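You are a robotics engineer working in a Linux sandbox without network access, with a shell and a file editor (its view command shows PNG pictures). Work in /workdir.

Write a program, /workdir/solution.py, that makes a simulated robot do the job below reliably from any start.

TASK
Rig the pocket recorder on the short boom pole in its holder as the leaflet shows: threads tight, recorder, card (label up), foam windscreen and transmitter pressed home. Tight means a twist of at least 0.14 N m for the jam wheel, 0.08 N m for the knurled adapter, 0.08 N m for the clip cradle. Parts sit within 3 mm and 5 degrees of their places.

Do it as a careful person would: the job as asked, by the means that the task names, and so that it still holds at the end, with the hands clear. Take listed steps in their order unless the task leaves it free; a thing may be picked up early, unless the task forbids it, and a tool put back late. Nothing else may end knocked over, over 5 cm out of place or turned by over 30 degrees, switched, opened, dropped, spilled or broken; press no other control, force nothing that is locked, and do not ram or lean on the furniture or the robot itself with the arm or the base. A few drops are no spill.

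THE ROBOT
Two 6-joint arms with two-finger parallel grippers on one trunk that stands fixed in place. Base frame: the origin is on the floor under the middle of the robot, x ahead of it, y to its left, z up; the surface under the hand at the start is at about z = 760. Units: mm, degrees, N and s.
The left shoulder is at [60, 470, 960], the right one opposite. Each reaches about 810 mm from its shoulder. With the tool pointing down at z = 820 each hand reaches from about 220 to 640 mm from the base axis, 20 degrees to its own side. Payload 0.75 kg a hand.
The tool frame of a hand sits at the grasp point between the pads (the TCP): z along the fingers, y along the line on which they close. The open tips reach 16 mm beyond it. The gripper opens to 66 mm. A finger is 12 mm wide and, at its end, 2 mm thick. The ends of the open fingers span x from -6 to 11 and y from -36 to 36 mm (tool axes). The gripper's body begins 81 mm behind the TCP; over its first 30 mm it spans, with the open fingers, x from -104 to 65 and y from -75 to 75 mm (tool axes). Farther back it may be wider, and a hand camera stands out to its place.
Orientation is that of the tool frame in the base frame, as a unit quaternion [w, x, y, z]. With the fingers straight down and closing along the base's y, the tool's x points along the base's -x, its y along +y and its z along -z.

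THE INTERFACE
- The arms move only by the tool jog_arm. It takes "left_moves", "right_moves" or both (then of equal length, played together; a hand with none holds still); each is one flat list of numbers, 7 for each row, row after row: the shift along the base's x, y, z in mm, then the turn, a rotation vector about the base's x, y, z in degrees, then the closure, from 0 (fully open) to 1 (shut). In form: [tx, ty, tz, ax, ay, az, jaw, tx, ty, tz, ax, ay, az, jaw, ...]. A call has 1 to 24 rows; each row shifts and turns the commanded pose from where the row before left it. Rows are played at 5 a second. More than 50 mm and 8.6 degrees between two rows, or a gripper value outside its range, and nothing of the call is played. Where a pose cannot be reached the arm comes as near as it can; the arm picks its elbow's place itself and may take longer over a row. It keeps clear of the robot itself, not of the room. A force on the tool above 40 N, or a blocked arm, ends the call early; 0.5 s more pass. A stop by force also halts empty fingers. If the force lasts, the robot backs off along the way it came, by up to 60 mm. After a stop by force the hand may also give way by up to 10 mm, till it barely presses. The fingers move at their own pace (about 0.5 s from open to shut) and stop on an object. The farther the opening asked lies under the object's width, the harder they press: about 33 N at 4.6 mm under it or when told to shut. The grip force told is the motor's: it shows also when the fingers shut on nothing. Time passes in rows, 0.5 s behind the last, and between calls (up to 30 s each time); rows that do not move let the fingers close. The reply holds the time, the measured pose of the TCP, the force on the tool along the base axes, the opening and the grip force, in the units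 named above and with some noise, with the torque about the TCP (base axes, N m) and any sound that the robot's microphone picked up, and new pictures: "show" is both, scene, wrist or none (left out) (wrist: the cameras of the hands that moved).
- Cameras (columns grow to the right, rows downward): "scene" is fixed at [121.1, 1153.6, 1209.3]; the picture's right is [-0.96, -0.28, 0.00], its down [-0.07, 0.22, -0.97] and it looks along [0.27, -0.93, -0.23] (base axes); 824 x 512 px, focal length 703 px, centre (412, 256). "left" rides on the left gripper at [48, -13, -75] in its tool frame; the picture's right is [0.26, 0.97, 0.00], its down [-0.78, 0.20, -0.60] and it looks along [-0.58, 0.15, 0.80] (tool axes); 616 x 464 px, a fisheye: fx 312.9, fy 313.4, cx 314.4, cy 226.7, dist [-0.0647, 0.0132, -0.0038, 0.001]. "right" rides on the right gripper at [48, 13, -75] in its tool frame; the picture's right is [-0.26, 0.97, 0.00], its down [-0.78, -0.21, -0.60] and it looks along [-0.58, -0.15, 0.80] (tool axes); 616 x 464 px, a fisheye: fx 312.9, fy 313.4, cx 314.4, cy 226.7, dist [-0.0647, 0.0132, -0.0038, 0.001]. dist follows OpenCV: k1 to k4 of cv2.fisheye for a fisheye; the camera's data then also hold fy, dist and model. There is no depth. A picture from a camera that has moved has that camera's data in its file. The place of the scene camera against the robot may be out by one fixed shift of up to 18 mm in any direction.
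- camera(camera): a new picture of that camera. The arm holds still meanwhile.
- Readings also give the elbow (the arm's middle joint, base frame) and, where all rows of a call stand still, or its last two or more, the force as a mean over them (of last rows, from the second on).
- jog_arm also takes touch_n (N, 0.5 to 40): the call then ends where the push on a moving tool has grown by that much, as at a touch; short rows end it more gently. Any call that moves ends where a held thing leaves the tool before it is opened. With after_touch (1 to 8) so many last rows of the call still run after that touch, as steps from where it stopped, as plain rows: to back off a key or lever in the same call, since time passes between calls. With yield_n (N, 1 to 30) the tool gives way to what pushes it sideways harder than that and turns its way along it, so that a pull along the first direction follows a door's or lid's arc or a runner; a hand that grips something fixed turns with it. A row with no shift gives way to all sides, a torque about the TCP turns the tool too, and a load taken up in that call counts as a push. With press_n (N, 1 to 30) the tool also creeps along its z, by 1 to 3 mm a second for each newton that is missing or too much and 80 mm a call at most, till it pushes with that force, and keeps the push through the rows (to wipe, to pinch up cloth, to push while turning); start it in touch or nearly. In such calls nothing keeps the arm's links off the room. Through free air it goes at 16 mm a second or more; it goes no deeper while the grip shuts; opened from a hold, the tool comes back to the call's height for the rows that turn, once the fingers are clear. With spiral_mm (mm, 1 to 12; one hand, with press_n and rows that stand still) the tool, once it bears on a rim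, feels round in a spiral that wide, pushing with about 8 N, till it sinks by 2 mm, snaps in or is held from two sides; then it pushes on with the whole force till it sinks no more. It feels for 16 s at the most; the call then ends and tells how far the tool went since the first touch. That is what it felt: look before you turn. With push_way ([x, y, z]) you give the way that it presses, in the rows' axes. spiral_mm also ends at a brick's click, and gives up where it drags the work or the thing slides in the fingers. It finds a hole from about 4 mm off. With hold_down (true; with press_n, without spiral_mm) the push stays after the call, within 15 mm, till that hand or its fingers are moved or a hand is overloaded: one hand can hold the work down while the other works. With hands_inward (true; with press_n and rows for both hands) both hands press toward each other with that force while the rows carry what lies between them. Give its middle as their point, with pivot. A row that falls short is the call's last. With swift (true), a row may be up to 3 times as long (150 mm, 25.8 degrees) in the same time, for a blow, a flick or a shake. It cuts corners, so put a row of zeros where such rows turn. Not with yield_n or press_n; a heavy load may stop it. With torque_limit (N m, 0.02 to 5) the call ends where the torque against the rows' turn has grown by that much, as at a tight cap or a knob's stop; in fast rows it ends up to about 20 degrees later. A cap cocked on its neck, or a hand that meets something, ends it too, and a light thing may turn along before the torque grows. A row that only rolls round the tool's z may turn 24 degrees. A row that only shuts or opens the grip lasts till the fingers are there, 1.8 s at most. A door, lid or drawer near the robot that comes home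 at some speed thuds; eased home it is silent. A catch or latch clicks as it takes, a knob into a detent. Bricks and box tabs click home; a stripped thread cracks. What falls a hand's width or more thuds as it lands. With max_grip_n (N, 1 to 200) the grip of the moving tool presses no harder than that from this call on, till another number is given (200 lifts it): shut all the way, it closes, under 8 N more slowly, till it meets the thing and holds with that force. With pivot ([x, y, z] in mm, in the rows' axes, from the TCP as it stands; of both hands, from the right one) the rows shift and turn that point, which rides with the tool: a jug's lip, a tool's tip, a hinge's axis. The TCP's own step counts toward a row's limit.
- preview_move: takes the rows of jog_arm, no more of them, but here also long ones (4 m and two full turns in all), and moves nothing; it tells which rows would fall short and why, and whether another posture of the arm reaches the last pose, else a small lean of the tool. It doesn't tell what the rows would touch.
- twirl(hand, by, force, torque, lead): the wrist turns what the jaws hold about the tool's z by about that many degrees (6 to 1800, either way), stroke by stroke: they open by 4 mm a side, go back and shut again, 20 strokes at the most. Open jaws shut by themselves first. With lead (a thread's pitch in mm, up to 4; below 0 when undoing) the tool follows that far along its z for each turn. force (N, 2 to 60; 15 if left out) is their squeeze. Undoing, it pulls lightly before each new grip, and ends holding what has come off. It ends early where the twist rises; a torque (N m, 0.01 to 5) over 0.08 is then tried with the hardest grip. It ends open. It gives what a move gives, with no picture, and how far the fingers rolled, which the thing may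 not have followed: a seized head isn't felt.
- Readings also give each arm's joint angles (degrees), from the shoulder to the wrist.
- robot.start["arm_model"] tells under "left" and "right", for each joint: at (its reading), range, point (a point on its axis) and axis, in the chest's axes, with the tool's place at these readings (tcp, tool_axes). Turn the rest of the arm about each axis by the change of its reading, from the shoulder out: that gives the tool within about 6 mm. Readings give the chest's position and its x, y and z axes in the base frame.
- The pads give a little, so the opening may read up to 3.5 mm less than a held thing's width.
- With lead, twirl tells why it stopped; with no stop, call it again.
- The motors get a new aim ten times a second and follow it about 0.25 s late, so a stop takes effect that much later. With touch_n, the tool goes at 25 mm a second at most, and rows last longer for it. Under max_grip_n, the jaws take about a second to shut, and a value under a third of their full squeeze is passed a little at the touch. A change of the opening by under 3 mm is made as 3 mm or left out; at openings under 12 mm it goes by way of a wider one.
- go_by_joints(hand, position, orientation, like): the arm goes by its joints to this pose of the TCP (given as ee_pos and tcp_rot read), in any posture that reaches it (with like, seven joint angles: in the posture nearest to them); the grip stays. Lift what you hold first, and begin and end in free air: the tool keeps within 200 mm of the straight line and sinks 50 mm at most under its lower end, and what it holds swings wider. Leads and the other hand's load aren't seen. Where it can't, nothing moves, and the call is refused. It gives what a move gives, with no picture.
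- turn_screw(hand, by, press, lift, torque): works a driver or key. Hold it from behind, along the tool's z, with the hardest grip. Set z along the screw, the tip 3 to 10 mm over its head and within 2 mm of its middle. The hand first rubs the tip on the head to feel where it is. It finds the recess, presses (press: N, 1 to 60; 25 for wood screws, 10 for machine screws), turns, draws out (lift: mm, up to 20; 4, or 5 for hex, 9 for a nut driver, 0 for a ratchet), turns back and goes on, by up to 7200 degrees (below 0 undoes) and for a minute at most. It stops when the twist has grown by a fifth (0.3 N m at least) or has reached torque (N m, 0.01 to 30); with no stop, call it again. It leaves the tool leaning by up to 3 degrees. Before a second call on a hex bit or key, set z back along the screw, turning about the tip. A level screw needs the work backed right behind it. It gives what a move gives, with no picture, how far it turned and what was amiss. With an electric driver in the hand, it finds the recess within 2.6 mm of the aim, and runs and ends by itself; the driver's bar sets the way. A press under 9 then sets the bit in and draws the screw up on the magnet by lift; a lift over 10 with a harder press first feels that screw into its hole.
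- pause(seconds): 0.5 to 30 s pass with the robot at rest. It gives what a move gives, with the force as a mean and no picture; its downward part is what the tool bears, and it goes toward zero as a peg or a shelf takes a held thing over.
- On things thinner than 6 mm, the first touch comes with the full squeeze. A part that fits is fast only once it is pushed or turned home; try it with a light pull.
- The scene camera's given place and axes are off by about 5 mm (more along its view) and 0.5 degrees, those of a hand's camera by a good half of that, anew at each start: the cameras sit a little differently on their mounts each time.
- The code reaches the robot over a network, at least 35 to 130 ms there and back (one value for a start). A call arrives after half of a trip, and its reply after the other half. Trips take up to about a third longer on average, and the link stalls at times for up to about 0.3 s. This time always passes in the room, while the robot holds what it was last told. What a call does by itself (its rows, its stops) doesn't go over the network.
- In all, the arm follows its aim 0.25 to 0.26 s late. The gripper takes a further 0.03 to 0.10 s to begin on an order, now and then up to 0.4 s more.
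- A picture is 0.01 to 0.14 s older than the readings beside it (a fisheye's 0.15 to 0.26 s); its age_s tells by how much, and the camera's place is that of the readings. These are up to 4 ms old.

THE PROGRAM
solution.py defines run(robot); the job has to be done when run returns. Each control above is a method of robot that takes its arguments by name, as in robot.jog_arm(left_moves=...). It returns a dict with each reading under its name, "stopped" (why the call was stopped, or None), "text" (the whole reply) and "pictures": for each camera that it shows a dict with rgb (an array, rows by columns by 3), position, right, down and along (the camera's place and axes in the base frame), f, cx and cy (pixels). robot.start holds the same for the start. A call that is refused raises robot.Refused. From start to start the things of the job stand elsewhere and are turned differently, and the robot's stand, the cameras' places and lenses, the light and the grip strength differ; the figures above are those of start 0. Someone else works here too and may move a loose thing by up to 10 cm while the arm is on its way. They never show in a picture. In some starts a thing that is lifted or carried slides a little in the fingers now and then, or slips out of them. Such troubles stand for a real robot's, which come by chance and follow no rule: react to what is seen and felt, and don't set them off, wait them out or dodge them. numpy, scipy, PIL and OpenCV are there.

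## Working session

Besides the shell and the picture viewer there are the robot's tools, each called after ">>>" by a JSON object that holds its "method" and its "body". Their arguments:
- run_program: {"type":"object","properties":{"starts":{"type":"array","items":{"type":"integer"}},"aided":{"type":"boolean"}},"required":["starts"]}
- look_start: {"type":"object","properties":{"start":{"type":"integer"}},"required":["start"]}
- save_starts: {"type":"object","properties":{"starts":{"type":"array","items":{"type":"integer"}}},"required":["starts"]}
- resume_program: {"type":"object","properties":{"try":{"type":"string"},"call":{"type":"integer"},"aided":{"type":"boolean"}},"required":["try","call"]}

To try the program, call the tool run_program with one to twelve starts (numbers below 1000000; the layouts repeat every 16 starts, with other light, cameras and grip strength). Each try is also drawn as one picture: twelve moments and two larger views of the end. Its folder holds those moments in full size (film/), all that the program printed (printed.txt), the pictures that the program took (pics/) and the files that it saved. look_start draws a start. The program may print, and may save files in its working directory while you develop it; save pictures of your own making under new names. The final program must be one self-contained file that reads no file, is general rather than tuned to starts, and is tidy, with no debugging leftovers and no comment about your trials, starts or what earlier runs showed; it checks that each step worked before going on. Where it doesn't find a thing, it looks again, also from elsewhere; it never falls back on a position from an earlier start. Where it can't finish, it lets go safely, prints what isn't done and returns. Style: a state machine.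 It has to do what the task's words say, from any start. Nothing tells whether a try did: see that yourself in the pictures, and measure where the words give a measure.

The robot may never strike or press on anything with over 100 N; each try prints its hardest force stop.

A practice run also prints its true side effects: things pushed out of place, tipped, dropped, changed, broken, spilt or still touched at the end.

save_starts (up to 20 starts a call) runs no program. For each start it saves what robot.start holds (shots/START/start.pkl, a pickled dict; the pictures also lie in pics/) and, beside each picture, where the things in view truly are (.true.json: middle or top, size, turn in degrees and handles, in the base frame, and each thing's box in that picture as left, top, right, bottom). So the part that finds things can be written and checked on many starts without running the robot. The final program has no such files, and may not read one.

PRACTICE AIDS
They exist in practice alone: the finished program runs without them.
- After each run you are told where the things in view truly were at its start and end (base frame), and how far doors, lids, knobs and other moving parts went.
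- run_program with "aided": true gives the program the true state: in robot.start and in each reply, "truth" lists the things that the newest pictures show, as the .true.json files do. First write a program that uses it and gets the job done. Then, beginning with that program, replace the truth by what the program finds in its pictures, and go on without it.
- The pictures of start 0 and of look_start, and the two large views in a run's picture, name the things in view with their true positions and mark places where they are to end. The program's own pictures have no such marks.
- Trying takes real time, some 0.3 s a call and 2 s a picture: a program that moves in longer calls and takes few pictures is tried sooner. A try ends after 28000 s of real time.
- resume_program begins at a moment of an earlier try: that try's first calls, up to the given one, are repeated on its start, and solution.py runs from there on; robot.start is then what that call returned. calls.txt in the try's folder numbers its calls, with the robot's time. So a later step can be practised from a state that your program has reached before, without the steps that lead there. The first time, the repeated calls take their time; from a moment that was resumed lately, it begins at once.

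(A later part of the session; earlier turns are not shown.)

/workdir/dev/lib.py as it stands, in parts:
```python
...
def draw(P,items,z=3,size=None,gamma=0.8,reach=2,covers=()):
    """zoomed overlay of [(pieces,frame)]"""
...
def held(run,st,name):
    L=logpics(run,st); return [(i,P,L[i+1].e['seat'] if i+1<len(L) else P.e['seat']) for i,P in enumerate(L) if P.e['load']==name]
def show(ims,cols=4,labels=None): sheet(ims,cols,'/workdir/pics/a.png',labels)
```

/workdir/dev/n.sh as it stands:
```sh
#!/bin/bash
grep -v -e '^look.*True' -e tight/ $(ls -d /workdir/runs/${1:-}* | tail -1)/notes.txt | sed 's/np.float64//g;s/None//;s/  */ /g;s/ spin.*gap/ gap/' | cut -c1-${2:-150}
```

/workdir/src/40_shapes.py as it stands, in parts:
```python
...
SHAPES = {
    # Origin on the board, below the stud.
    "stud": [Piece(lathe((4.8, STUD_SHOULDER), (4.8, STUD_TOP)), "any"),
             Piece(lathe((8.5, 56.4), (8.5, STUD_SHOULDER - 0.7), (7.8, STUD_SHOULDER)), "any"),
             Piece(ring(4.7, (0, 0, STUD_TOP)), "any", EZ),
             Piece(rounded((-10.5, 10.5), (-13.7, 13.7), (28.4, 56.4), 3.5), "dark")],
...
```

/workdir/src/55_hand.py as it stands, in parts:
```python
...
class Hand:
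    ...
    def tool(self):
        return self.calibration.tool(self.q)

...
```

```bash
cd /workdir; cat src/20_* src/30_*; ls; ls tries 2>/dev/null | tail -20; df -h . | tail -1
```

```text
# ----------------------------------------------------------------------------------------------------------------------
# Pictures, and the board as a measuring target
# ----------------------------------------------------------------------------------------------------------------------
BOARD_LEVEL = 771.0
BOARD_GREEN = np.array([140.0, 180.0, 148.0])
BOARD_HALF = np.array([145.0, 400.0])
GRID_PITCH = np.array([19.814, 20.0])
GRID_LINES = [GRID_PITCH[0] * np.arange(-6.5, 7.0),
              GRID_PITCH[1] * np.arange(-19.0, 20.0) + np.resize([0.16, -0.31, 0.0, 0.31, -0.16], 39)]


class Picture:
    """A picture with its lens; `frame` is the camera's pose over the board once that is known."""

    def __init__(self, data):
        self.rgb = np.asarray(data["rgb"])
        self.soft = cv2.GaussianBlur(self.rgb.astype(np.float32), (0, 0), 0.8) + 2.0
        self.focal = np.array([data["f"], data.get("fy", data["f"])], float)
        self.centre = np.array([data["cx"], data["cy"]], float)
        self.dist = np.array(data["dist"], float) if "dist" in data else None
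        self.frame = np.eye(4)
        self.located = False
        self.hidden = np.zeros(self.rgb.shape[:2], np.uint8)

    def bulge(self, angle):
        square = angle * angle
        return 1 + square * (self.dist[0] + square * (self.dist[1] + square * (self.dist[2] + square * self.dist[3])))

    def pixels_of_local(self, points):
        if self.dist is None:
            return points[..., :2] / np.maximum(points[..., 2:], 1.0) * self.focal + self.centre
        radius = norm(points[..., :2]) + 1e-9
        angle = np.minimum(np.arctan2(radius, points[..., 2]), 1.6)
        return points[..., :2] * (angle * self.bulge(angle) / radius)[..., None] * self.focal + self.centre

    def pixels(self, points):
        return self.pixels_of_local((np.asarray(points, float) - self.frame[:3, 3]) @ self.frame[:3, :3])

    def local_rays(self, pixels):
        offset = (np.asarray(pixels, float) - self.centre) / self.focal
        if self.dist is None:
            return unit(np.concatenate([offset, np.ones_like(offset[..., :1])], axis=-1))
        radius = norm(offset) + 1e-9
        angle = radius
        for _ in range(6):
            angle = radius / self.bulge(angle)
        return np.concatenate([offset * (np.sin(angle) / radius)[..., None], np.cos(angle)[..., None]], axis=-1)

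    def rays(self, pixels):
        return self.local_rays(pixels) @ self.frame[:3, :3].T

    def on_level(self, pixels, height):
        rays = self.rays(pixels)
        return self.frame[:3, 3] + rays * ((height - self.frame[2, 3]) / np.minimum(rays[..., 2:], -1e-3))

    def sample(self, image, pixels, how=cv2.INTER_LINEAR):
        pixels = np.asarray(pixels, np.float32)
        rows = pixels.reshape(pixels.shape[0], -1, 2)
        out = cv2.remap(image, rows[..., 0], rows[..., 1], how, borderMode=cv2.BORDER_REPLICATE)
        return out.reshape(pixels.shape[:-1] + image.shape[2:])

    def shows(self, pixels):
        """Which pixels lie well inside the picture and are not covered by the fingers."""
        height, width = self.hidden.shape
        inside = (pixels.min(axis=-1) > 2) & (pixels[..., 0] < width - 3) & (pixels[..., 1] < height - 3)
        inside &= norm(pixels - self.centre) < 1.0 * self.focal[0]
        return inside & (self.sample(self.hidden, pixels, cv2.INTER_NEAREST) == 0)


def is_green(colour):
    red, green, blue = np.moveaxis(colour, -1, 0)
    return (green > 1.06 * red) & (green > 1.06 * blue) & (green > 55) & (blue > 0.45 * green)


def is_wood(colour):
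    red, green, blue = np.moveaxis(colour, -1, 0)
    return (red > 1.15 * green) & (green > 1.15 * blue) & (red > 45)


def find_board(start):
    """Rough place of the board in the base frame: the rectangle that best covers the green in the first pictures."""
    cell, low = 10.0, np.array([0.0, -1000.0])
    votes = np.zeros((100, 200), np.float32)
    for data in start["pictures"].values():
        picture = Picture(data)
        picture.frame = pose(np.array(data["position"]) - BOARD_LEVEL * EZ,
                             np.column_stack([data["right"], data["down"], data["along"]]))
        spots = np.stack(np.meshgrid(*(np.arange(n) + 0.5 for n in votes.shape), indexing="ij"), axis=-1) * cell + low
        local = apply(inverse(picture.frame), np.c_[spots.reshape(-1, 2), np.zeros(votes.size)])
        pixels = picture.pixels_of_local(local)
        colour = picture.sample(picture.soft, pixels)
        good = picture.shows(pixels) & (local[:, 2] > 0) & (picture.frame[2, 3] > 0.3 * norm(local))
        votes += (good * (1.0 * is_green(colour) - 1.0 * is_wood(colour))).reshape(votes.shape)
    size = (2 * BOARD_HALF / cell).astype(int) | 1
    score = cv2.boxFilter(votes, -1, (int(size[1]), int(size[0])), normalize=False, borderType=cv2.BORDER_CONSTANT)
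    best = np.argwhere(score >= score.max() - 2.0).mean(axis=0)
    return np.r_[(best + 0.5) * cell + low, BOARD_LEVEL]


def grid_points(picture):
    """Sub-pixel points on the bright lines of the green board, with the lines' directions."""
    board = cv2.morphologyEx(is_green(picture.soft).astype(np.uint8), cv2.MORPH_CLOSE, np.ones((7, 7), np.uint8))
    board = cv2.erode(board & (picture.hidden == 0), np.ones((9, 9), np.uint8))
    light = np.log(cv2.GaussianBlur(picture.soft.mean(axis=2), (0, 0), 1.0) + 6.0)
    dy, dx = np.gradient(light)
    dxy, dxx = np.gradient(dx)
    dyy = np.gradient(dy, axis=0)
    spread = np.hypot((dxx - dyy) / 2, dxy)
    across, along = (dxx + dyy) / 2 - spread, (dxx + dyy) / 2 + spread
    rows, columns = np.nonzero((board > 0) & (across < -0.005) & (np.abs(along) < -0.35 * across))
    at = (rows, columns)
    angle = 0.5 * np.arctan2(2 * dxy[at], dxx[at] - dyy[at])
    normal = np.stack([-np.sin(angle), np.cos(angle)], axis=1)
    offset = -normal * ((dx[at] * normal[:, 0] + dy[at] * normal[:, 1]) / across[at])[:, None]
    keep = np.abs(offset).max(axis=1) <= 0.55
    points, ways = (np.stack([columns, rows], axis=1) + offset)[keep], np.exp(1j * angle[keep])
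    if len(points) < 50:
        return points[:0], points[:0]
    near = cKDTree(points).query(points, 24)[1]
    offsets = (points[near] - points[:, None]) @ np.array([1.0, 1j])
    same = ((np.abs((offsets / ways[:, None]).imag) < 1.0 + 0.15 * np.abs(offsets)) & (np.abs(offsets) < 12.0)
            & (np.abs((ways[near] / ways[:, None]).real) > 0.9))
    offsets -= (same * offsets).sum(axis=1, keepdims=True) / same.sum(axis=1, keepdims=True)
    angle, keep = 0.5 * np.angle((same * offsets ** 2).sum(axis=1)), same.sum(axis=1) >= 5
    return points[keep], np.stack([np.cos(angle), np.sin(angle)], axis=1)[keep]


class GridFit:
    """The pose of a camera from the grid in its picture, starting from a rough guess."""

    def __init__(self, picture, guess):
        self.picture, self.guess = picture, guess
        self.points, directions = grid_points(picture)
        self.rays = picture.local_rays(self.points)
        self.planes = unit(np.cross(self.rays, picture.local_rays(self.points + 0.5 * directions)))
        self.frame = guess.copy()
        self.axis = np.zeros(len(self.points), int)
        self.usable = np.zeros(len(self.points), bool)
        self.information = np.zeros((6, 6))
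        self.support = 0

    def orient(self, rough):
        """Turn the camera until the lines run along the board's axes."""
        rotation = self.frame[:3, :3]
        for scale in (0.15, 0.1, 0.07, 0.05, 0.04, 0.03, 0.03) if rough else (0.05,):
            planes = self.planes @ rotation.T
            along = (np.abs(planes[:, 1]) < np.abs(planes[:, 0])).astype(int)
            error = planes[np.arange(len(planes)), along]
            self.axis, self.usable = 1 - along, np.abs(error) < 0.15
            if rough:
                slope = np.cross(planes, np.eye(3)[along])
                weighted = slope / (1 + (error[:, None] / scale) ** 2) ** 2
                step = np.linalg.solve(weighted.T @ slope + 0.5 * np.eye(3), -weighted.T @ error)
                rotation = cv2.Rodrigues(step)[0] @ rotation
        self.frame = pose(self.frame[:3, 3], rotation)

    def place(self, span):
        """Height from the size of the cells; position from their phase, in the cell nearest to the guess."""
        rays = self.rays @ self.frame[:3, :3].T
        steep = self.usable & (rays[:, 2] < -0.4)
        heights = self.frame[2, 3] + np.arange(-span, span, 0.25)
        waves = [np.exp(2j * np.pi * np.outer(heights, (rays[:, a] / -rays[:, 2])[steep & (self.axis == a)][::3])
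                        / GRID_PITCH[a]).sum(axis=1) for a in (0, 1)]
        best = np.argmax(np.abs(waves[0]) + np.abs(waves[1]))
        self.frame[2, 3] = heights[best]
        for a in (0, 1):
            position = GRID_LINES[a][7] - np.angle(waves[a][best]) / (2 * np.pi) * GRID_PITCH[a]
            self.frame[a, 3] = position + GRID_PITCH[a] * round((self.frame[a, 3] - position) / GRID_PITCH[a])

    def choose_cell(self, cells):
        """Shift by whole cells until the green ends where the board does."""
        rows, columns = np.mgrid[4:self.picture.rgb.shape[0]:4, 4:self.picture.rgb.shape[1]:4]
        pixels = np.stack([columns.ravel(), rows.ravel()], axis=1).astype(float)
        rays = self.picture.local_rays(pixels) @ self.frame[:3, :3].T
        keep = self.picture.shows(pixels) & (rays[:, 2] < -0.35)
        colour = self.picture.soft[rows.ravel(), columns.ravel()][keep]
        spots = (self.frame[:3, 3] - rays * (self.frame[2, 3] / rays[:, 2:]))[keep, :2]
        green, wood = spots[is_green(colour)], spots[is_wood(colour)]
        scores = []
        shifts = [np.array([i, j]) * GRID_PITCH for i in range(-cells, cells + 1) for j in range(-cells, cells + 1)]
        for shift in shifts:
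            beyond = (np.abs(green + shift) > BOARD_HALF + 3).any(axis=1).sum()
            within = (np.abs(wood + shift) < BOARD_HALF - 3).all(axis=1).sum()
            scores.append(beyond + within)
        order = np.argsort(scores)
        self.frame[:2, 3] += shifts[order[0]]
        return scores[order[1]] - scores[order[0]]

    def polish(self, scales, trust):
        """Least squares on the distance of each point to its line; `trust` holds the guess's spread in mm and degrees."""
        count = np.arange(len(self.rays))
        prior = np.diag(np.repeat(1.0 / np.array(trust) ** 2, 3))
        for scale in scales:
            position, rotation = self.frame[:3, 3], self.frame[:3, :3]
            rays = self.rays @ rotation.T
            spots = position - rays * (position[2] / np.minimum(rays[:, 2:], -1e-3))
            good = self.usable & (rays[:, 2] < -0.2) & (np.abs(spots[:, :2]) < BOARD_HALF - 11).all(axis=1)
            line = np.zeros(len(rays))
            for a in (0, 1):
                mine = self.axis == a
                line[mine] = GRID_LINES[a][np.abs(spots[mine, a, None] - GRID_LINES[a]).argmin(axis=1)]
            normal = np.eye(3)[self.axis] * position[2]
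            normal[:, 2] = line - position[self.axis]
            length = norm(normal)
            normal /= length[:, None]
            slope = np.zeros((len(rays), 6))
            slope[count, self.axis] = -rays[:, 2] / length
            slope[:, 2] = rays[count, self.axis] / length
            slope[:, 3:] = np.radians(np.cross(rays, normal))
            slope *= self.picture.focal[0]
            error = (normal * rays).sum(axis=1) * self.picture.focal[0]
            weight = 0.3 * good / (1 + (error / scale) ** 2) ** 2
            self.information = (slope * weight[:, None]).T @ slope
            pull = (slope * weight[:, None]).T @ error
            away = np.r_[position - self.guess[:3, 3], turn_of(rotation @ self.guess[:3, :3].T)]
            step = np.linalg.solve(self.information + prior, -pull - prior @ away)
            self.frame = pose(position + step[:3], turn(step[3:]) @ rotation)
            near = good & (np.abs(error) < 0.8)
            counts = [int((near & (self.axis == a)).sum()) for a in (0, 1)]
            shares = [counts[a] / max(1, (good & (self.axis == a)).sum()) for a in (0, 1)]
            self.support = min(counts) if min(shares) > 0.6 else 0
        return self.support

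    def solve(self, cells=0):
        """True if the grid fixed the pose. With `cells`, the guess may be out by so many cells."""
        if len(self.points) < 150:
            return False
        if not cells:
            self.orient(False)
            if self.polish((4, 3, 2, 1.2, 0.8, 0.6, 0.6), (3.0, 1.0)) >= 60:
                return True
            self.frame = self.guess.copy()
        self.orient(True)
        self.place(25.0 if cells else 10.0)
        if cells:
            if self.choose_cell(cells) < 15:
                return False
            self.guess = self.frame.copy()
        return self.polish((3, 2, 1.2, 0.8, 0.6, 0.6), (10.0, 5.0)) >= 150
# ----------------------------------------------------------------------------------------------------------------------
# Calibration: from joint readings to the true places of tool and camera
# ----------------------------------------------------------------------------------------------------------------------
def nominal_mount(side):
    mirror = 1.0 if side == "right" else -1.0
    along = unit([-0.58, -0.153 * mirror, 0.80])
    right = unit([-0.255 * mirror, 0.967, 0.0])
    right = unit(right - along * (right @ along))
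    return pose((48.4, 12.7 * mirror, -75.0), np.column_stack([right, np.cross(along, right), along]))


def small_steps(first, second):
    """Shift and small turn from one frame to another in the outer axes, for arrays of frames."""
    change = second[..., :3, :3] @ np.swapaxes(first[..., :3, :3], -1, -2)
    skew = np.stack([change[..., 2, 1] - change[..., 1, 2], change[..., 0, 2] - change[..., 2, 0],
                     change[..., 1, 0] - change[..., 0, 1]], axis=-1)
    return np.concatenate([second[..., :3, 3] - first[..., :3, 3], np.degrees(skew / 2)], axis=-1)


def gravity_levers(q):
    """How far upper arm, forearm and hand reach out level, as shares of their lengths."""
    upper, fore, roll, pitch = np.radians([q[..., 1] + 11.0, q[..., 1] + q[..., 2], q[..., 3], q[..., 4]])
    hand = np.sin(fore) * np.cos(roll) * np.cos(pitch) + np.cos(fore) * np.sin(pitch)
    return np.sin(upper), np.sin(fore), hand


class Calibration:
    """Terms: place of the board (3), joint offsets (6), sag under gravity (3), seat of the camera on the tool (6)."""
    SPREAD = np.array([30.0, 30.0, 10.0] + [2.0] * 6 + [0.3] * 3 + [4.0] * 3 + [0.5] * 3)
    SCATTER = np.array([0.4] * 3 + [0.08] * 3)

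    def __init__(self, kinematics, side, board):
        self.kinematics, self.nominal = kinematics, nominal_mount(side)
        self.expected = np.r_[board, np.zeros(15)]
        self.terms = self.expected.copy()
        self.sightings, self.seats = [], []
        self.mount = self.nominal
        self.latest = None

    def bend(self, q, terms):
        upper, fore, hand = gravity_levers(q)
        none = np.zeros_like(upper)
        return terms[3:9] + np.stack([none, terms[9] * (upper + 0.6 * fore), terms[10] * fore, none,
                                      terms[11] * hand, none], axis=-1)

    def modelled(self, q, terms):
        return pose(-terms[:3]) @ self.kinematics.forward(q + self.bend(q, terms))

    def remainder(self, q):
        """What the model missed in the latest picture, fading with the change of posture."""
        if self.latest is None:
            return np.eye(4)
        then, place, step = self.latest
        step = step * math.exp(-(norm(q - then) / 25.0) ** 2)
        return pose(place + step[:3], turn(step[3:])) @ pose(-place)

    def tool(self, q):
        return self.remainder(q) @ self.modelled(q, self.terms)

    def joints(self, frames):
        """The readings at which the tool truly has these frames (without the remainder)."""
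        q = self.kinematics.backward(shifted(frames, self.terms[:3]))
        return q - self.bend(q, self.terms)

    def add_sighting(self, q, camera, information):
        spread = np.linalg.inv(information + 1e-3 * np.eye(6))
        self.sightings.append((q, camera, np.linalg.cholesky(np.linalg.inv(spread + np.diag(self.SCATTER ** 2))).T))
        self.refit()
        modelled = self.modelled(q, self.terms) @ self.mount
        missed = small_steps(modelled, camera)
        share = np.diag(self.SCATTER ** 2) @ np.linalg.inv(spread + np.diag(self.SCATTER ** 2))
        self.latest = q, modelled[:3, 3], share @ missed

    def add_seat(self, mount, information):
        spread = np.linalg.inv(information + 1e-3 * np.eye(6)) + np.diag((self.SCATTER * [1, 1, 1, 3, 3, 3]) ** 2)
        self.seats.append((mount, np.linalg.cholesky(np.linalg.inv(spread)).T))
        self.refit()

    def seated(self, terms):
        return pose(self.nominal[:3, 3] + terms[12:15], turn(terms[15:]) @ self.nominal[:3, :3])

    def misfits(self, terms):
        mount = self.seated(terms)
        rows = [white @ small_steps(seen, mount) for seen, white in self.seats]
        if self.sightings:
            q, seen, white = (np.array(column) for column in zip(*self.sightings))
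            rows += list((white @ small_steps(seen, self.modelled(q, terms) @ mount)[..., None])[..., 0])
        return np.array(rows)

    def refit(self):
        for _ in range(3):
            error, slope = jacobian(self.misfits, self.terms)
            weight = 1.0 / (1.0 + (norm(error) / 6.0) ** 2) if len(self.sightings) > 3 else np.ones(len(error))
            weighted = (slope * weight[:, None, None]).reshape(-1, len(self.terms))
            prior = 1.0 / self.SPREAD ** 2
            self.terms = self.terms - np.linalg.solve(
                weighted.T @ slope.reshape(weighted.shape) + np.diag(prior),
                weighted.T @ error.ravel() + prior * (self.terms - self.expected))
        self.mount = self.seated(self.terms)
dev
pics
runs
shots
solution.py
src
start0
/dev/vda        252G  3.0G   79G   4% /
```

```bash
cd /workdir/dev; cat > t23.py <<'EOF'
from t21 import *
ims=[];lab=[]
for run,st in ((33,10),(33,13),(35,0),(35,8),(35,3),(35,10)):
    H=held(run,st,'adapter')
    print(run,st,len(H))
    for k in (0,min(2,len(H)-1),min(3,len(H)-1)):
        i,P,seat=H[k]
        ims.append(draw(P,[(SHAPES['adapter'],P.tool@seat)],size=250)); lab.append('%d %d c%d'%(run,st,P.e['call']))
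show(ims,6,lab)
EOF
python t23.py
```

```text
33 10 5
33 13 13
35 0 7
35 8 7
35 3 5
35 10 54
```

View /workdir/pics/a.png

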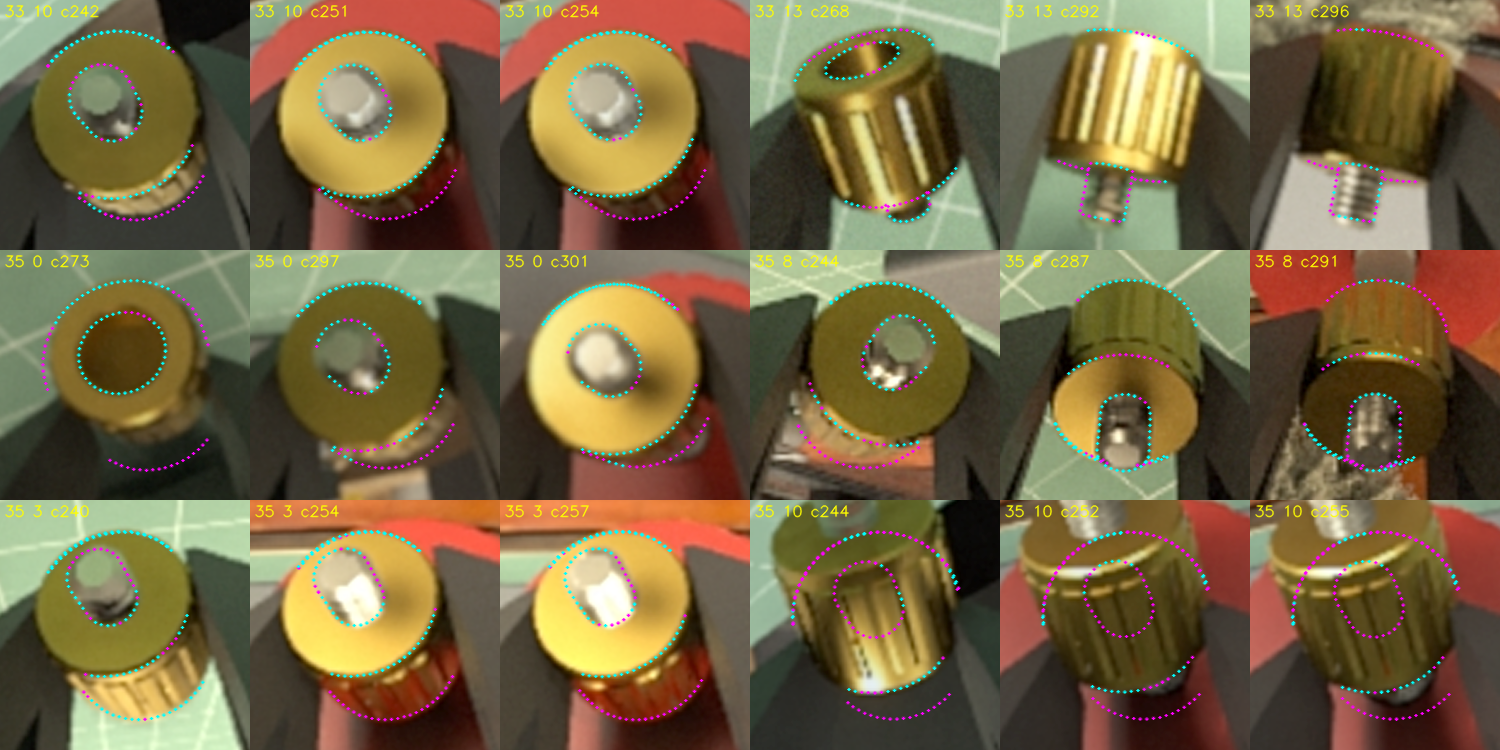

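```bash
cd /workdir/dev; ./n.sh 035_start0 170 | grep -e CHECK -e stroke -e sweep -e friction -e height -e TRUE -e TROUBLE -e 'crank [rl]' | head -90
```

```text
CHECKPOINT 0 find the parts t=0
CHECKPOINT 42 start the wheel t=64
 TRUE jam wheel [538.0, -100.0, 867.0] 46.0 0
CHECKPOINT 90 tighten the wheel t=147
height wheel [75.3 0.1 92.1] 57.4 0.74
sweep wheel right 12 lean 25
friction [0.07 0.07 0.07 0.02 0.03 0.03]
stroke 111 1290 [-2 -7] 45.5 
stroke 118 1200 [-3 0] 45.6 
stroke 125 1110 [-3 5] 45.4 
stroke 132 1020 [-14 7] 45.4 
stroke 142 930 [-10 -3] 45.4 
stroke 154 840 [-4 2] 45.3 
stroke 164 750 [-2 -6] 45.4 
stroke 171 660 [-12 2] 45.4 
stroke 177 570 [4 2] 45.3 
stroke 184 480 [-6 6] 45.3 
stroke 190 390 [-15 7] 45.3 
stroke 196 300 [-11 -15] 45.3 
stroke 203 210 [-2 -2] 45.4 
stroke 210 120 [-5 3] 45.4 
stroke 226 30 [ -7 -13 -3 -2 -6 -10 2 -1 0 2 3 4] 45.3 
stroke 238 -15 [-10 3 15 19 21 30] 46.2 
height wheel [75.7 0.2 85.5] -0.0 0.69
 TRUE jam wheel [538.0, -100.0, 861.0] 106.0 0
CHECKPOINT 248 start the adapter t=401
 TRUE knurled adapter [538.0, -100.0, 882.0] 155.0 0
CHECKPOINT 319 tighten the adapter t=518
height adapter [75.3 0. 99.9] 61.5 0.43
sweep adapter right 12 lean 25
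friction [0.06 0.05 0.05 0.07 0.04 0.06]
stroke 341 930 [-6 -2] 17.0 
stroke 349 840 [-4 -5] 17.0 
stroke 358 750 [-7 2] 17.0 
stroke 364 660 [-11 -4] 17.0 
stroke 370 570 [-2 -6] 16.9 
stroke 376 480 [-7 -1] 16.9 
stroke 382 390 [-5 3] 16.9 
stroke 388 300 [-2 -6] 16.9 
stroke 394 210 [-4 -8] 16.8 
stroke 400 120 [-4 -6] 16.8 
stroke 416 30 [ -6 -10 -4 -3 -6 -4 -7 0 5 3 -1 -2] 16.7 
stroke 434 -53 [-6 0 -2 0 10 6 10 11 19 22 19] 17.1 
height adapter [75.4 0.2 94.6] -1.0 0.39
 TRUE knurled adapter [538.0, -100.0, 878.0] -158.0 0
CHECKPOINT 444 start the cradle t=714
 TRUE clip cradle [540.0, -99.0, 907.0] 121.0 0
CHECKPOINT 522 tighten the cradle t=842
height cradle [ 75.6 0.5 117.8] 121.1 0.49
crank right lean 35 top 116.83375530592953
height cradle [ 75.5 -0.3 116.8] 0.1 0.47
TROUBLE 555 tighten the cradle the cradle is not at its stop
 TRUE clip cradle [538.0, -103.0, 907.0] 0.0 0
CHECKPOINT 560 tighten the cradle t=896
height cradle [ 74.9 -0.3 116.8] -0.1 0.45
crank right lean 35 top 115.81922134056452
height cradle [ 75.3 -0.2 116. ] -4.6 0.42
TROUBLE 617 tighten the cradle the cradle is not at its stop
 TRUE clip cradle [538.0, -103.0, 906.0] -5.0 0
CHECKPOINT 622 tighten the cradle t=982
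height cradle [ 75.4 -0.9 115.6] -4.7 0.44
crank right lean 35 top 114.61428219055327
height cradle [ 75.6 -0.9 114. ] -2.5 0.47
TROUBLE 675 tighten the cradle the cradle is not at its stop
 TRUE clip cradle [538.0, -103.0, 904.0] -2.0 0
CHECKPOINT 680 tighten the cradle t=1065
height cradle [ 75.3 -1.1 114.6] -2.3 0.46
crank right lean 35 top 113.62836278645348
height cradle [ 76.4 -1.1 112.5] -2.6 0.49
TROUBLE 731 tighten the cradle the cradle is not at its stop
 TRUE clip cradle [538.0, -103.0, 903.0] -3.0 0
CHECKPOINT 736 tighten the cradle t=1141
height cradle [ 75.4 -1.1 113.3] -2.7 0.45
crank right lean 35 top 112.25782015038976
height cradle [ 76.7 0.1 112.2] 165.7 0.53
TROUBLE 784 tighten the cradle the cradle is not at its stop
```

```bash
cd /workdir/runs/035_start0; ls; cat printed.txt | tail -20; cd /workdir/dev;  ./n.sh 035_start0 170 | tail -40
```

```text
calls.txt
film
film.png
log.pkl
notes.txt
pics
printed.txt
reads.pkl
solution.py
state_0.pkl
state_248.pkl
state_319.pkl
state_42.pkl
state_444.pkl
state_522.pkl
state_560.pkl
state_622.pkl
state_680.pkl
state_736.pkl
state_90.pkl
tighten the cradle: the cradle is not at its stop
tighten the cradle: the cradle is not at its stop
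tighten the cradle: the cradle is not at its stop
tighten the cradle: the cradle is not at its stop
tighten the cradle: the cradle is not at its stop
Not done: tighten the cradle, set in the recorder, press the recorder home, set in the card, press the card home, keep the cradle tight, set on the foam, press the foam home, set in the transmitter, press the transmitter home, leave the cradle tight
 TRUE clip cradle [538.0, -103.0, 906.0] -5.0 0
CHECKPOINT 622 tighten the cradle t=982
height cradle [ 75.4 -0.9 115.6] -4.7 0.44
crank right lean 35 top 114.61428219055327
look 75 call 631 right False [ 0.2 -0. 0.1 0. -0. -0. ]
crank 661 -300 2.2 2.0 [ 39.5 10. 138.4] [5.3 7.6 1.4]
crank 662 -302 0.5 4.5 [ 39.9 9.6 138.2] [-9.6 -2.9 1.9]
crank 663 -303 0.1 7.0 [ 40.4 9.7 137.3] [-2.1 4.2 5.5]
crank 664 -303 2.8 9.5 [ 39. 7.4 134.6] [-5.4 1.1 3.5]
crank 665 -305 1.9 12.0 [ 38.1 5.8 133.1] [-0.4 6.1 4. ]
crank 666 -307 2.7 14.5 [ 36.7 3.8 133.1] [2.3 9.2 1.6]
height cradle [ 75.6 -0.9 114. ] -2.5 0.47
TROUBLE 675 tighten the cradle the cradle is not at its stop
 TRUE clip cradle [538.0, -103.0, 904.0] -2.0 0
CHECKPOINT 680 tighten the cradle t=1065
height cradle [ 75.3 -1.1 114.6] -2.3 0.46
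crank right lean 35 top 113.62836278645348
look 80 call 689 right False [ 0.2 -0. 0.2 -0. -0.1 0. ]
crank 717 -298 1.2 2.0 [ 41.1 12.9 136.6] [ 5.4 8.8 -0.2]
crank 718 -299 0.4 4.5 [ 42.1 12.9 135.7] [0. 3.3 4.5]
crank 719 -299 3.8 7.0 [ 42.4 9.9 136.1] [0.6 5.2 1.8]
crank 720 -303 1.4 9.5 [ 41.7 8.6 136.1] [2. 6.7 1.6]
crank 721 -304 3.6 12.0 [ 40.3 5.7 135.2] [1.2 8.8 3.8]
crank 722 -308 2.1 14.5 [ 39.2 4. 134.7] [-0.1 7.3 2.3]
height cradle [ 76.4 -1.1 112.5] -2.6 0.49
TROUBLE 731 tighten the cradle the cradle is not at its stop
 TRUE clip cradle [538.0, -103.0, 903.0] -3.0 0
CHECKPOINT 736 tighten the cradle t=1141
height cradle [ 75.4 -1.1 113.3] -2.7 0.45
crank right lean 35 top 112.25782015038976
look 85 call 745 right False [ 0.1 0.1 0.1 0. -0. 0. ]
crank 769 -203 2.6 2.0 [-23.3 53.4 137.5] [-15.6 -8.8 -0.1]
crank 770 -205 -0.1 4.5 [-23.3 53.1 137.6] [-7.6 2.2 -0.9]
crank 771 -205 -0.6 7.0 [-23.4 52. 137.7] [-12. 1.7 -1.1]
crank 772 -204 -0.6 9.5 [-23.5 50.7 137.8] [-15.6 1.3 0. ]
crank 773 -204 -0.0 12.0 [-23.3 50.2 137.8] [-17.3 3.6 -0.4]
 call 774 jog_arm stopped in row 4 (right hand): the arm was blocked; the commanded pose is now the measured one ['stopped in row 4 (right hand): the arm was blocked; the
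crank 775 -204 -0.6 14.5 [-24. 50.5 138.2] [-0.1 -0.7 0.2]
height cradle [ 76.7 0.1 112.2] 165.7 0.53
TROUBLE 784 tighten the cradle the cradle is not at its stop
```

```bash
cd /workdir/dev; for d in /workdir/runs/03[2-5]_*; do echo == $(basename $d); grep -e '^stroke' -e TRUE -e '^sweep' -e '^height' $d/notes.txt | grep -B2 -A1 -e '^height adapter' -e 'TRUE clip' | grep -v '^--' | sed 's/  */ /g;s/None//' | grep -e stroke -e 'TRUE [kc]' -e sweep | cut -c1-110 | head -8; done
```

```text
== 032_start13
 TRUE knurled adapter [437.0, -150.0, 883.0] 88.0 0
sweep adapter right 20 lean 0
stroke 414 -30 [-3 1 2 -2 -3 3 -5 7 1 0 2 -1 4 3 3 1 3 -1 0 1] 17.1 
stroke 428 -75 [ 3 8 9 14 26 24] 17.1 
 TRUE knurled adapter [437.0, -150.0, 878.0] 107.0 0
 TRUE clip cradle [440.0, -149.0, 907.0] 120.0 0
 TRUE clip cradle [438.0, -147.0, 902.0] 180.0 0
== 033_start10
 TRUE knurled adapter [438.0, -150.0, 882.0] 106.0 0
sweep adapter right 20 lean 0
stroke 370 -30 [-1 0 0 -2 8 4 3 5 4 4 0 3 6 11 12 17 16 9 7 15] 16.4 
stroke 385 -68 [ 8 12 19 23 18] 17.1 
 TRUE knurled adapter [438.0, -150.0, 878.0] 165.0 0
 TRUE clip cradle [440.0, -149.0, 907.0] 120.0 0
 TRUE clip cradle [439.0, -147.0, 902.0] -180.0 0
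 TRUE clip cradle [439.0, -147.0, 902.0] -179.0 0
== 033_start13
 TRUE knurled adapter [442.0, -153.0, 920.0] 92.0 4
 TRUE knurled adapter [437.0, -150.0, 882.0] 89.0 0
sweep adapter right 20 lean 0
stroke 447 -30 [ 2 3 2 3 0 3 2 4 2 0 3 4 0 1 0 0 2 11 13 19] 16.8 
stroke 465 -90 [27 14 11 9 9 20 19 19] 17.1 
 TRUE knurled adapter [437.0, -150.0, 878.0] 136.0 0
 TRUE clip cradle [439.0, -149.0, 907.0] 120.0 0
 TRUE clip cradle [438.0, -147.0, 902.0] -180.0 0
== 034_start10
== 035_start0
 TRUE knurled adapter [538.0, -100.0, 882.0] 155.0 0
sweep adapter right 12 lean 25
stroke 416 30 [ -6 -10 -4 -3 -6 -4 -7 0 5 3 -1 -2] 16.7 
stroke 434 -53 [-6 0 -2 0 10 6 10 11 19 22 19] 17.1 
 TRUE knurled adapter [538.0, -100.0, 878.0] -158.0 0
 TRUE clip cradle [540.0, -99.0, 907.0] 121.0 0
 TRUE clip cradle [538.0, -103.0, 907.0] 0.0 0
 TRUE clip cradle [538.0, -103.0, 906.0] -5.0 0
== 035_start10
 TRUE knurled adapter [345.0, -127.0, 780.0] 94.0 90
 TRUE knurled adapter [437.0, -150.0, 882.0] 127.0 0
sweep adapter right 20 lean 0
stroke 625 -30 [ 0 5 0 6 6 5 5 4 8 6 1 5 1 8 -1 3 13 11 19 24] 16.4 
stroke 636 -53 [13 27 23] 17.1 
 TRUE knurled adapter [437.0, -150.0, 878.0] 173.0 0
 TRUE clip cradle [448.0, -184.0, 805.0] 129.0 57
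 TRUE clip cradle [448.0, -184.0, 805.0] 129.0 57
== 035_start3
 TRUE knurled adapter [488.0, -150.0, 882.0] 132.0 0
sweep adapter right 20 lean 0
stroke 346 120 [3 2 1 7 1] 16.9 
stroke 371 -15 [ 0 5 5 2 5 2 4 3 3 4 3 5 4 5 10 15 16 22] 16.6 
 TRUE knurled adapter [487.0, -150.0, 878.0] -172.0 0
 TRUE clip cradle [564.0, -161.0, 795.0] 50.0 170
 TRUE clip cradle [564.0, -161.0, 795.0] 50.0 170
 TRUE clip cradle [564.0, -161.0, 795.0] 50.0 170
== 035_start8
 TRUE knurled adapter [350.0, 211.0, 783.0] -143.0 0
 TRUE knurled adapter [487.0, 100.0, 882.0] -72.0 0
sweep adapter left 20 lean 5
stroke 403 -30 [ 0 3 1 -1 2 -2 2 3 -3 0 1 3 0 -1 4 12 10 9 12 11] 16.5 
stroke 414 -60 [ 4 16 27 15] 16.9 
 TRUE knurled adapter [487.0, 100.0, 878.0] -28.0 0
 TRUE clip cradle [489.0, 101.0, 907.0] 121.0 0
 TRUE clip cradle [487.0, 102.0, 902.0] 180.0 0
```

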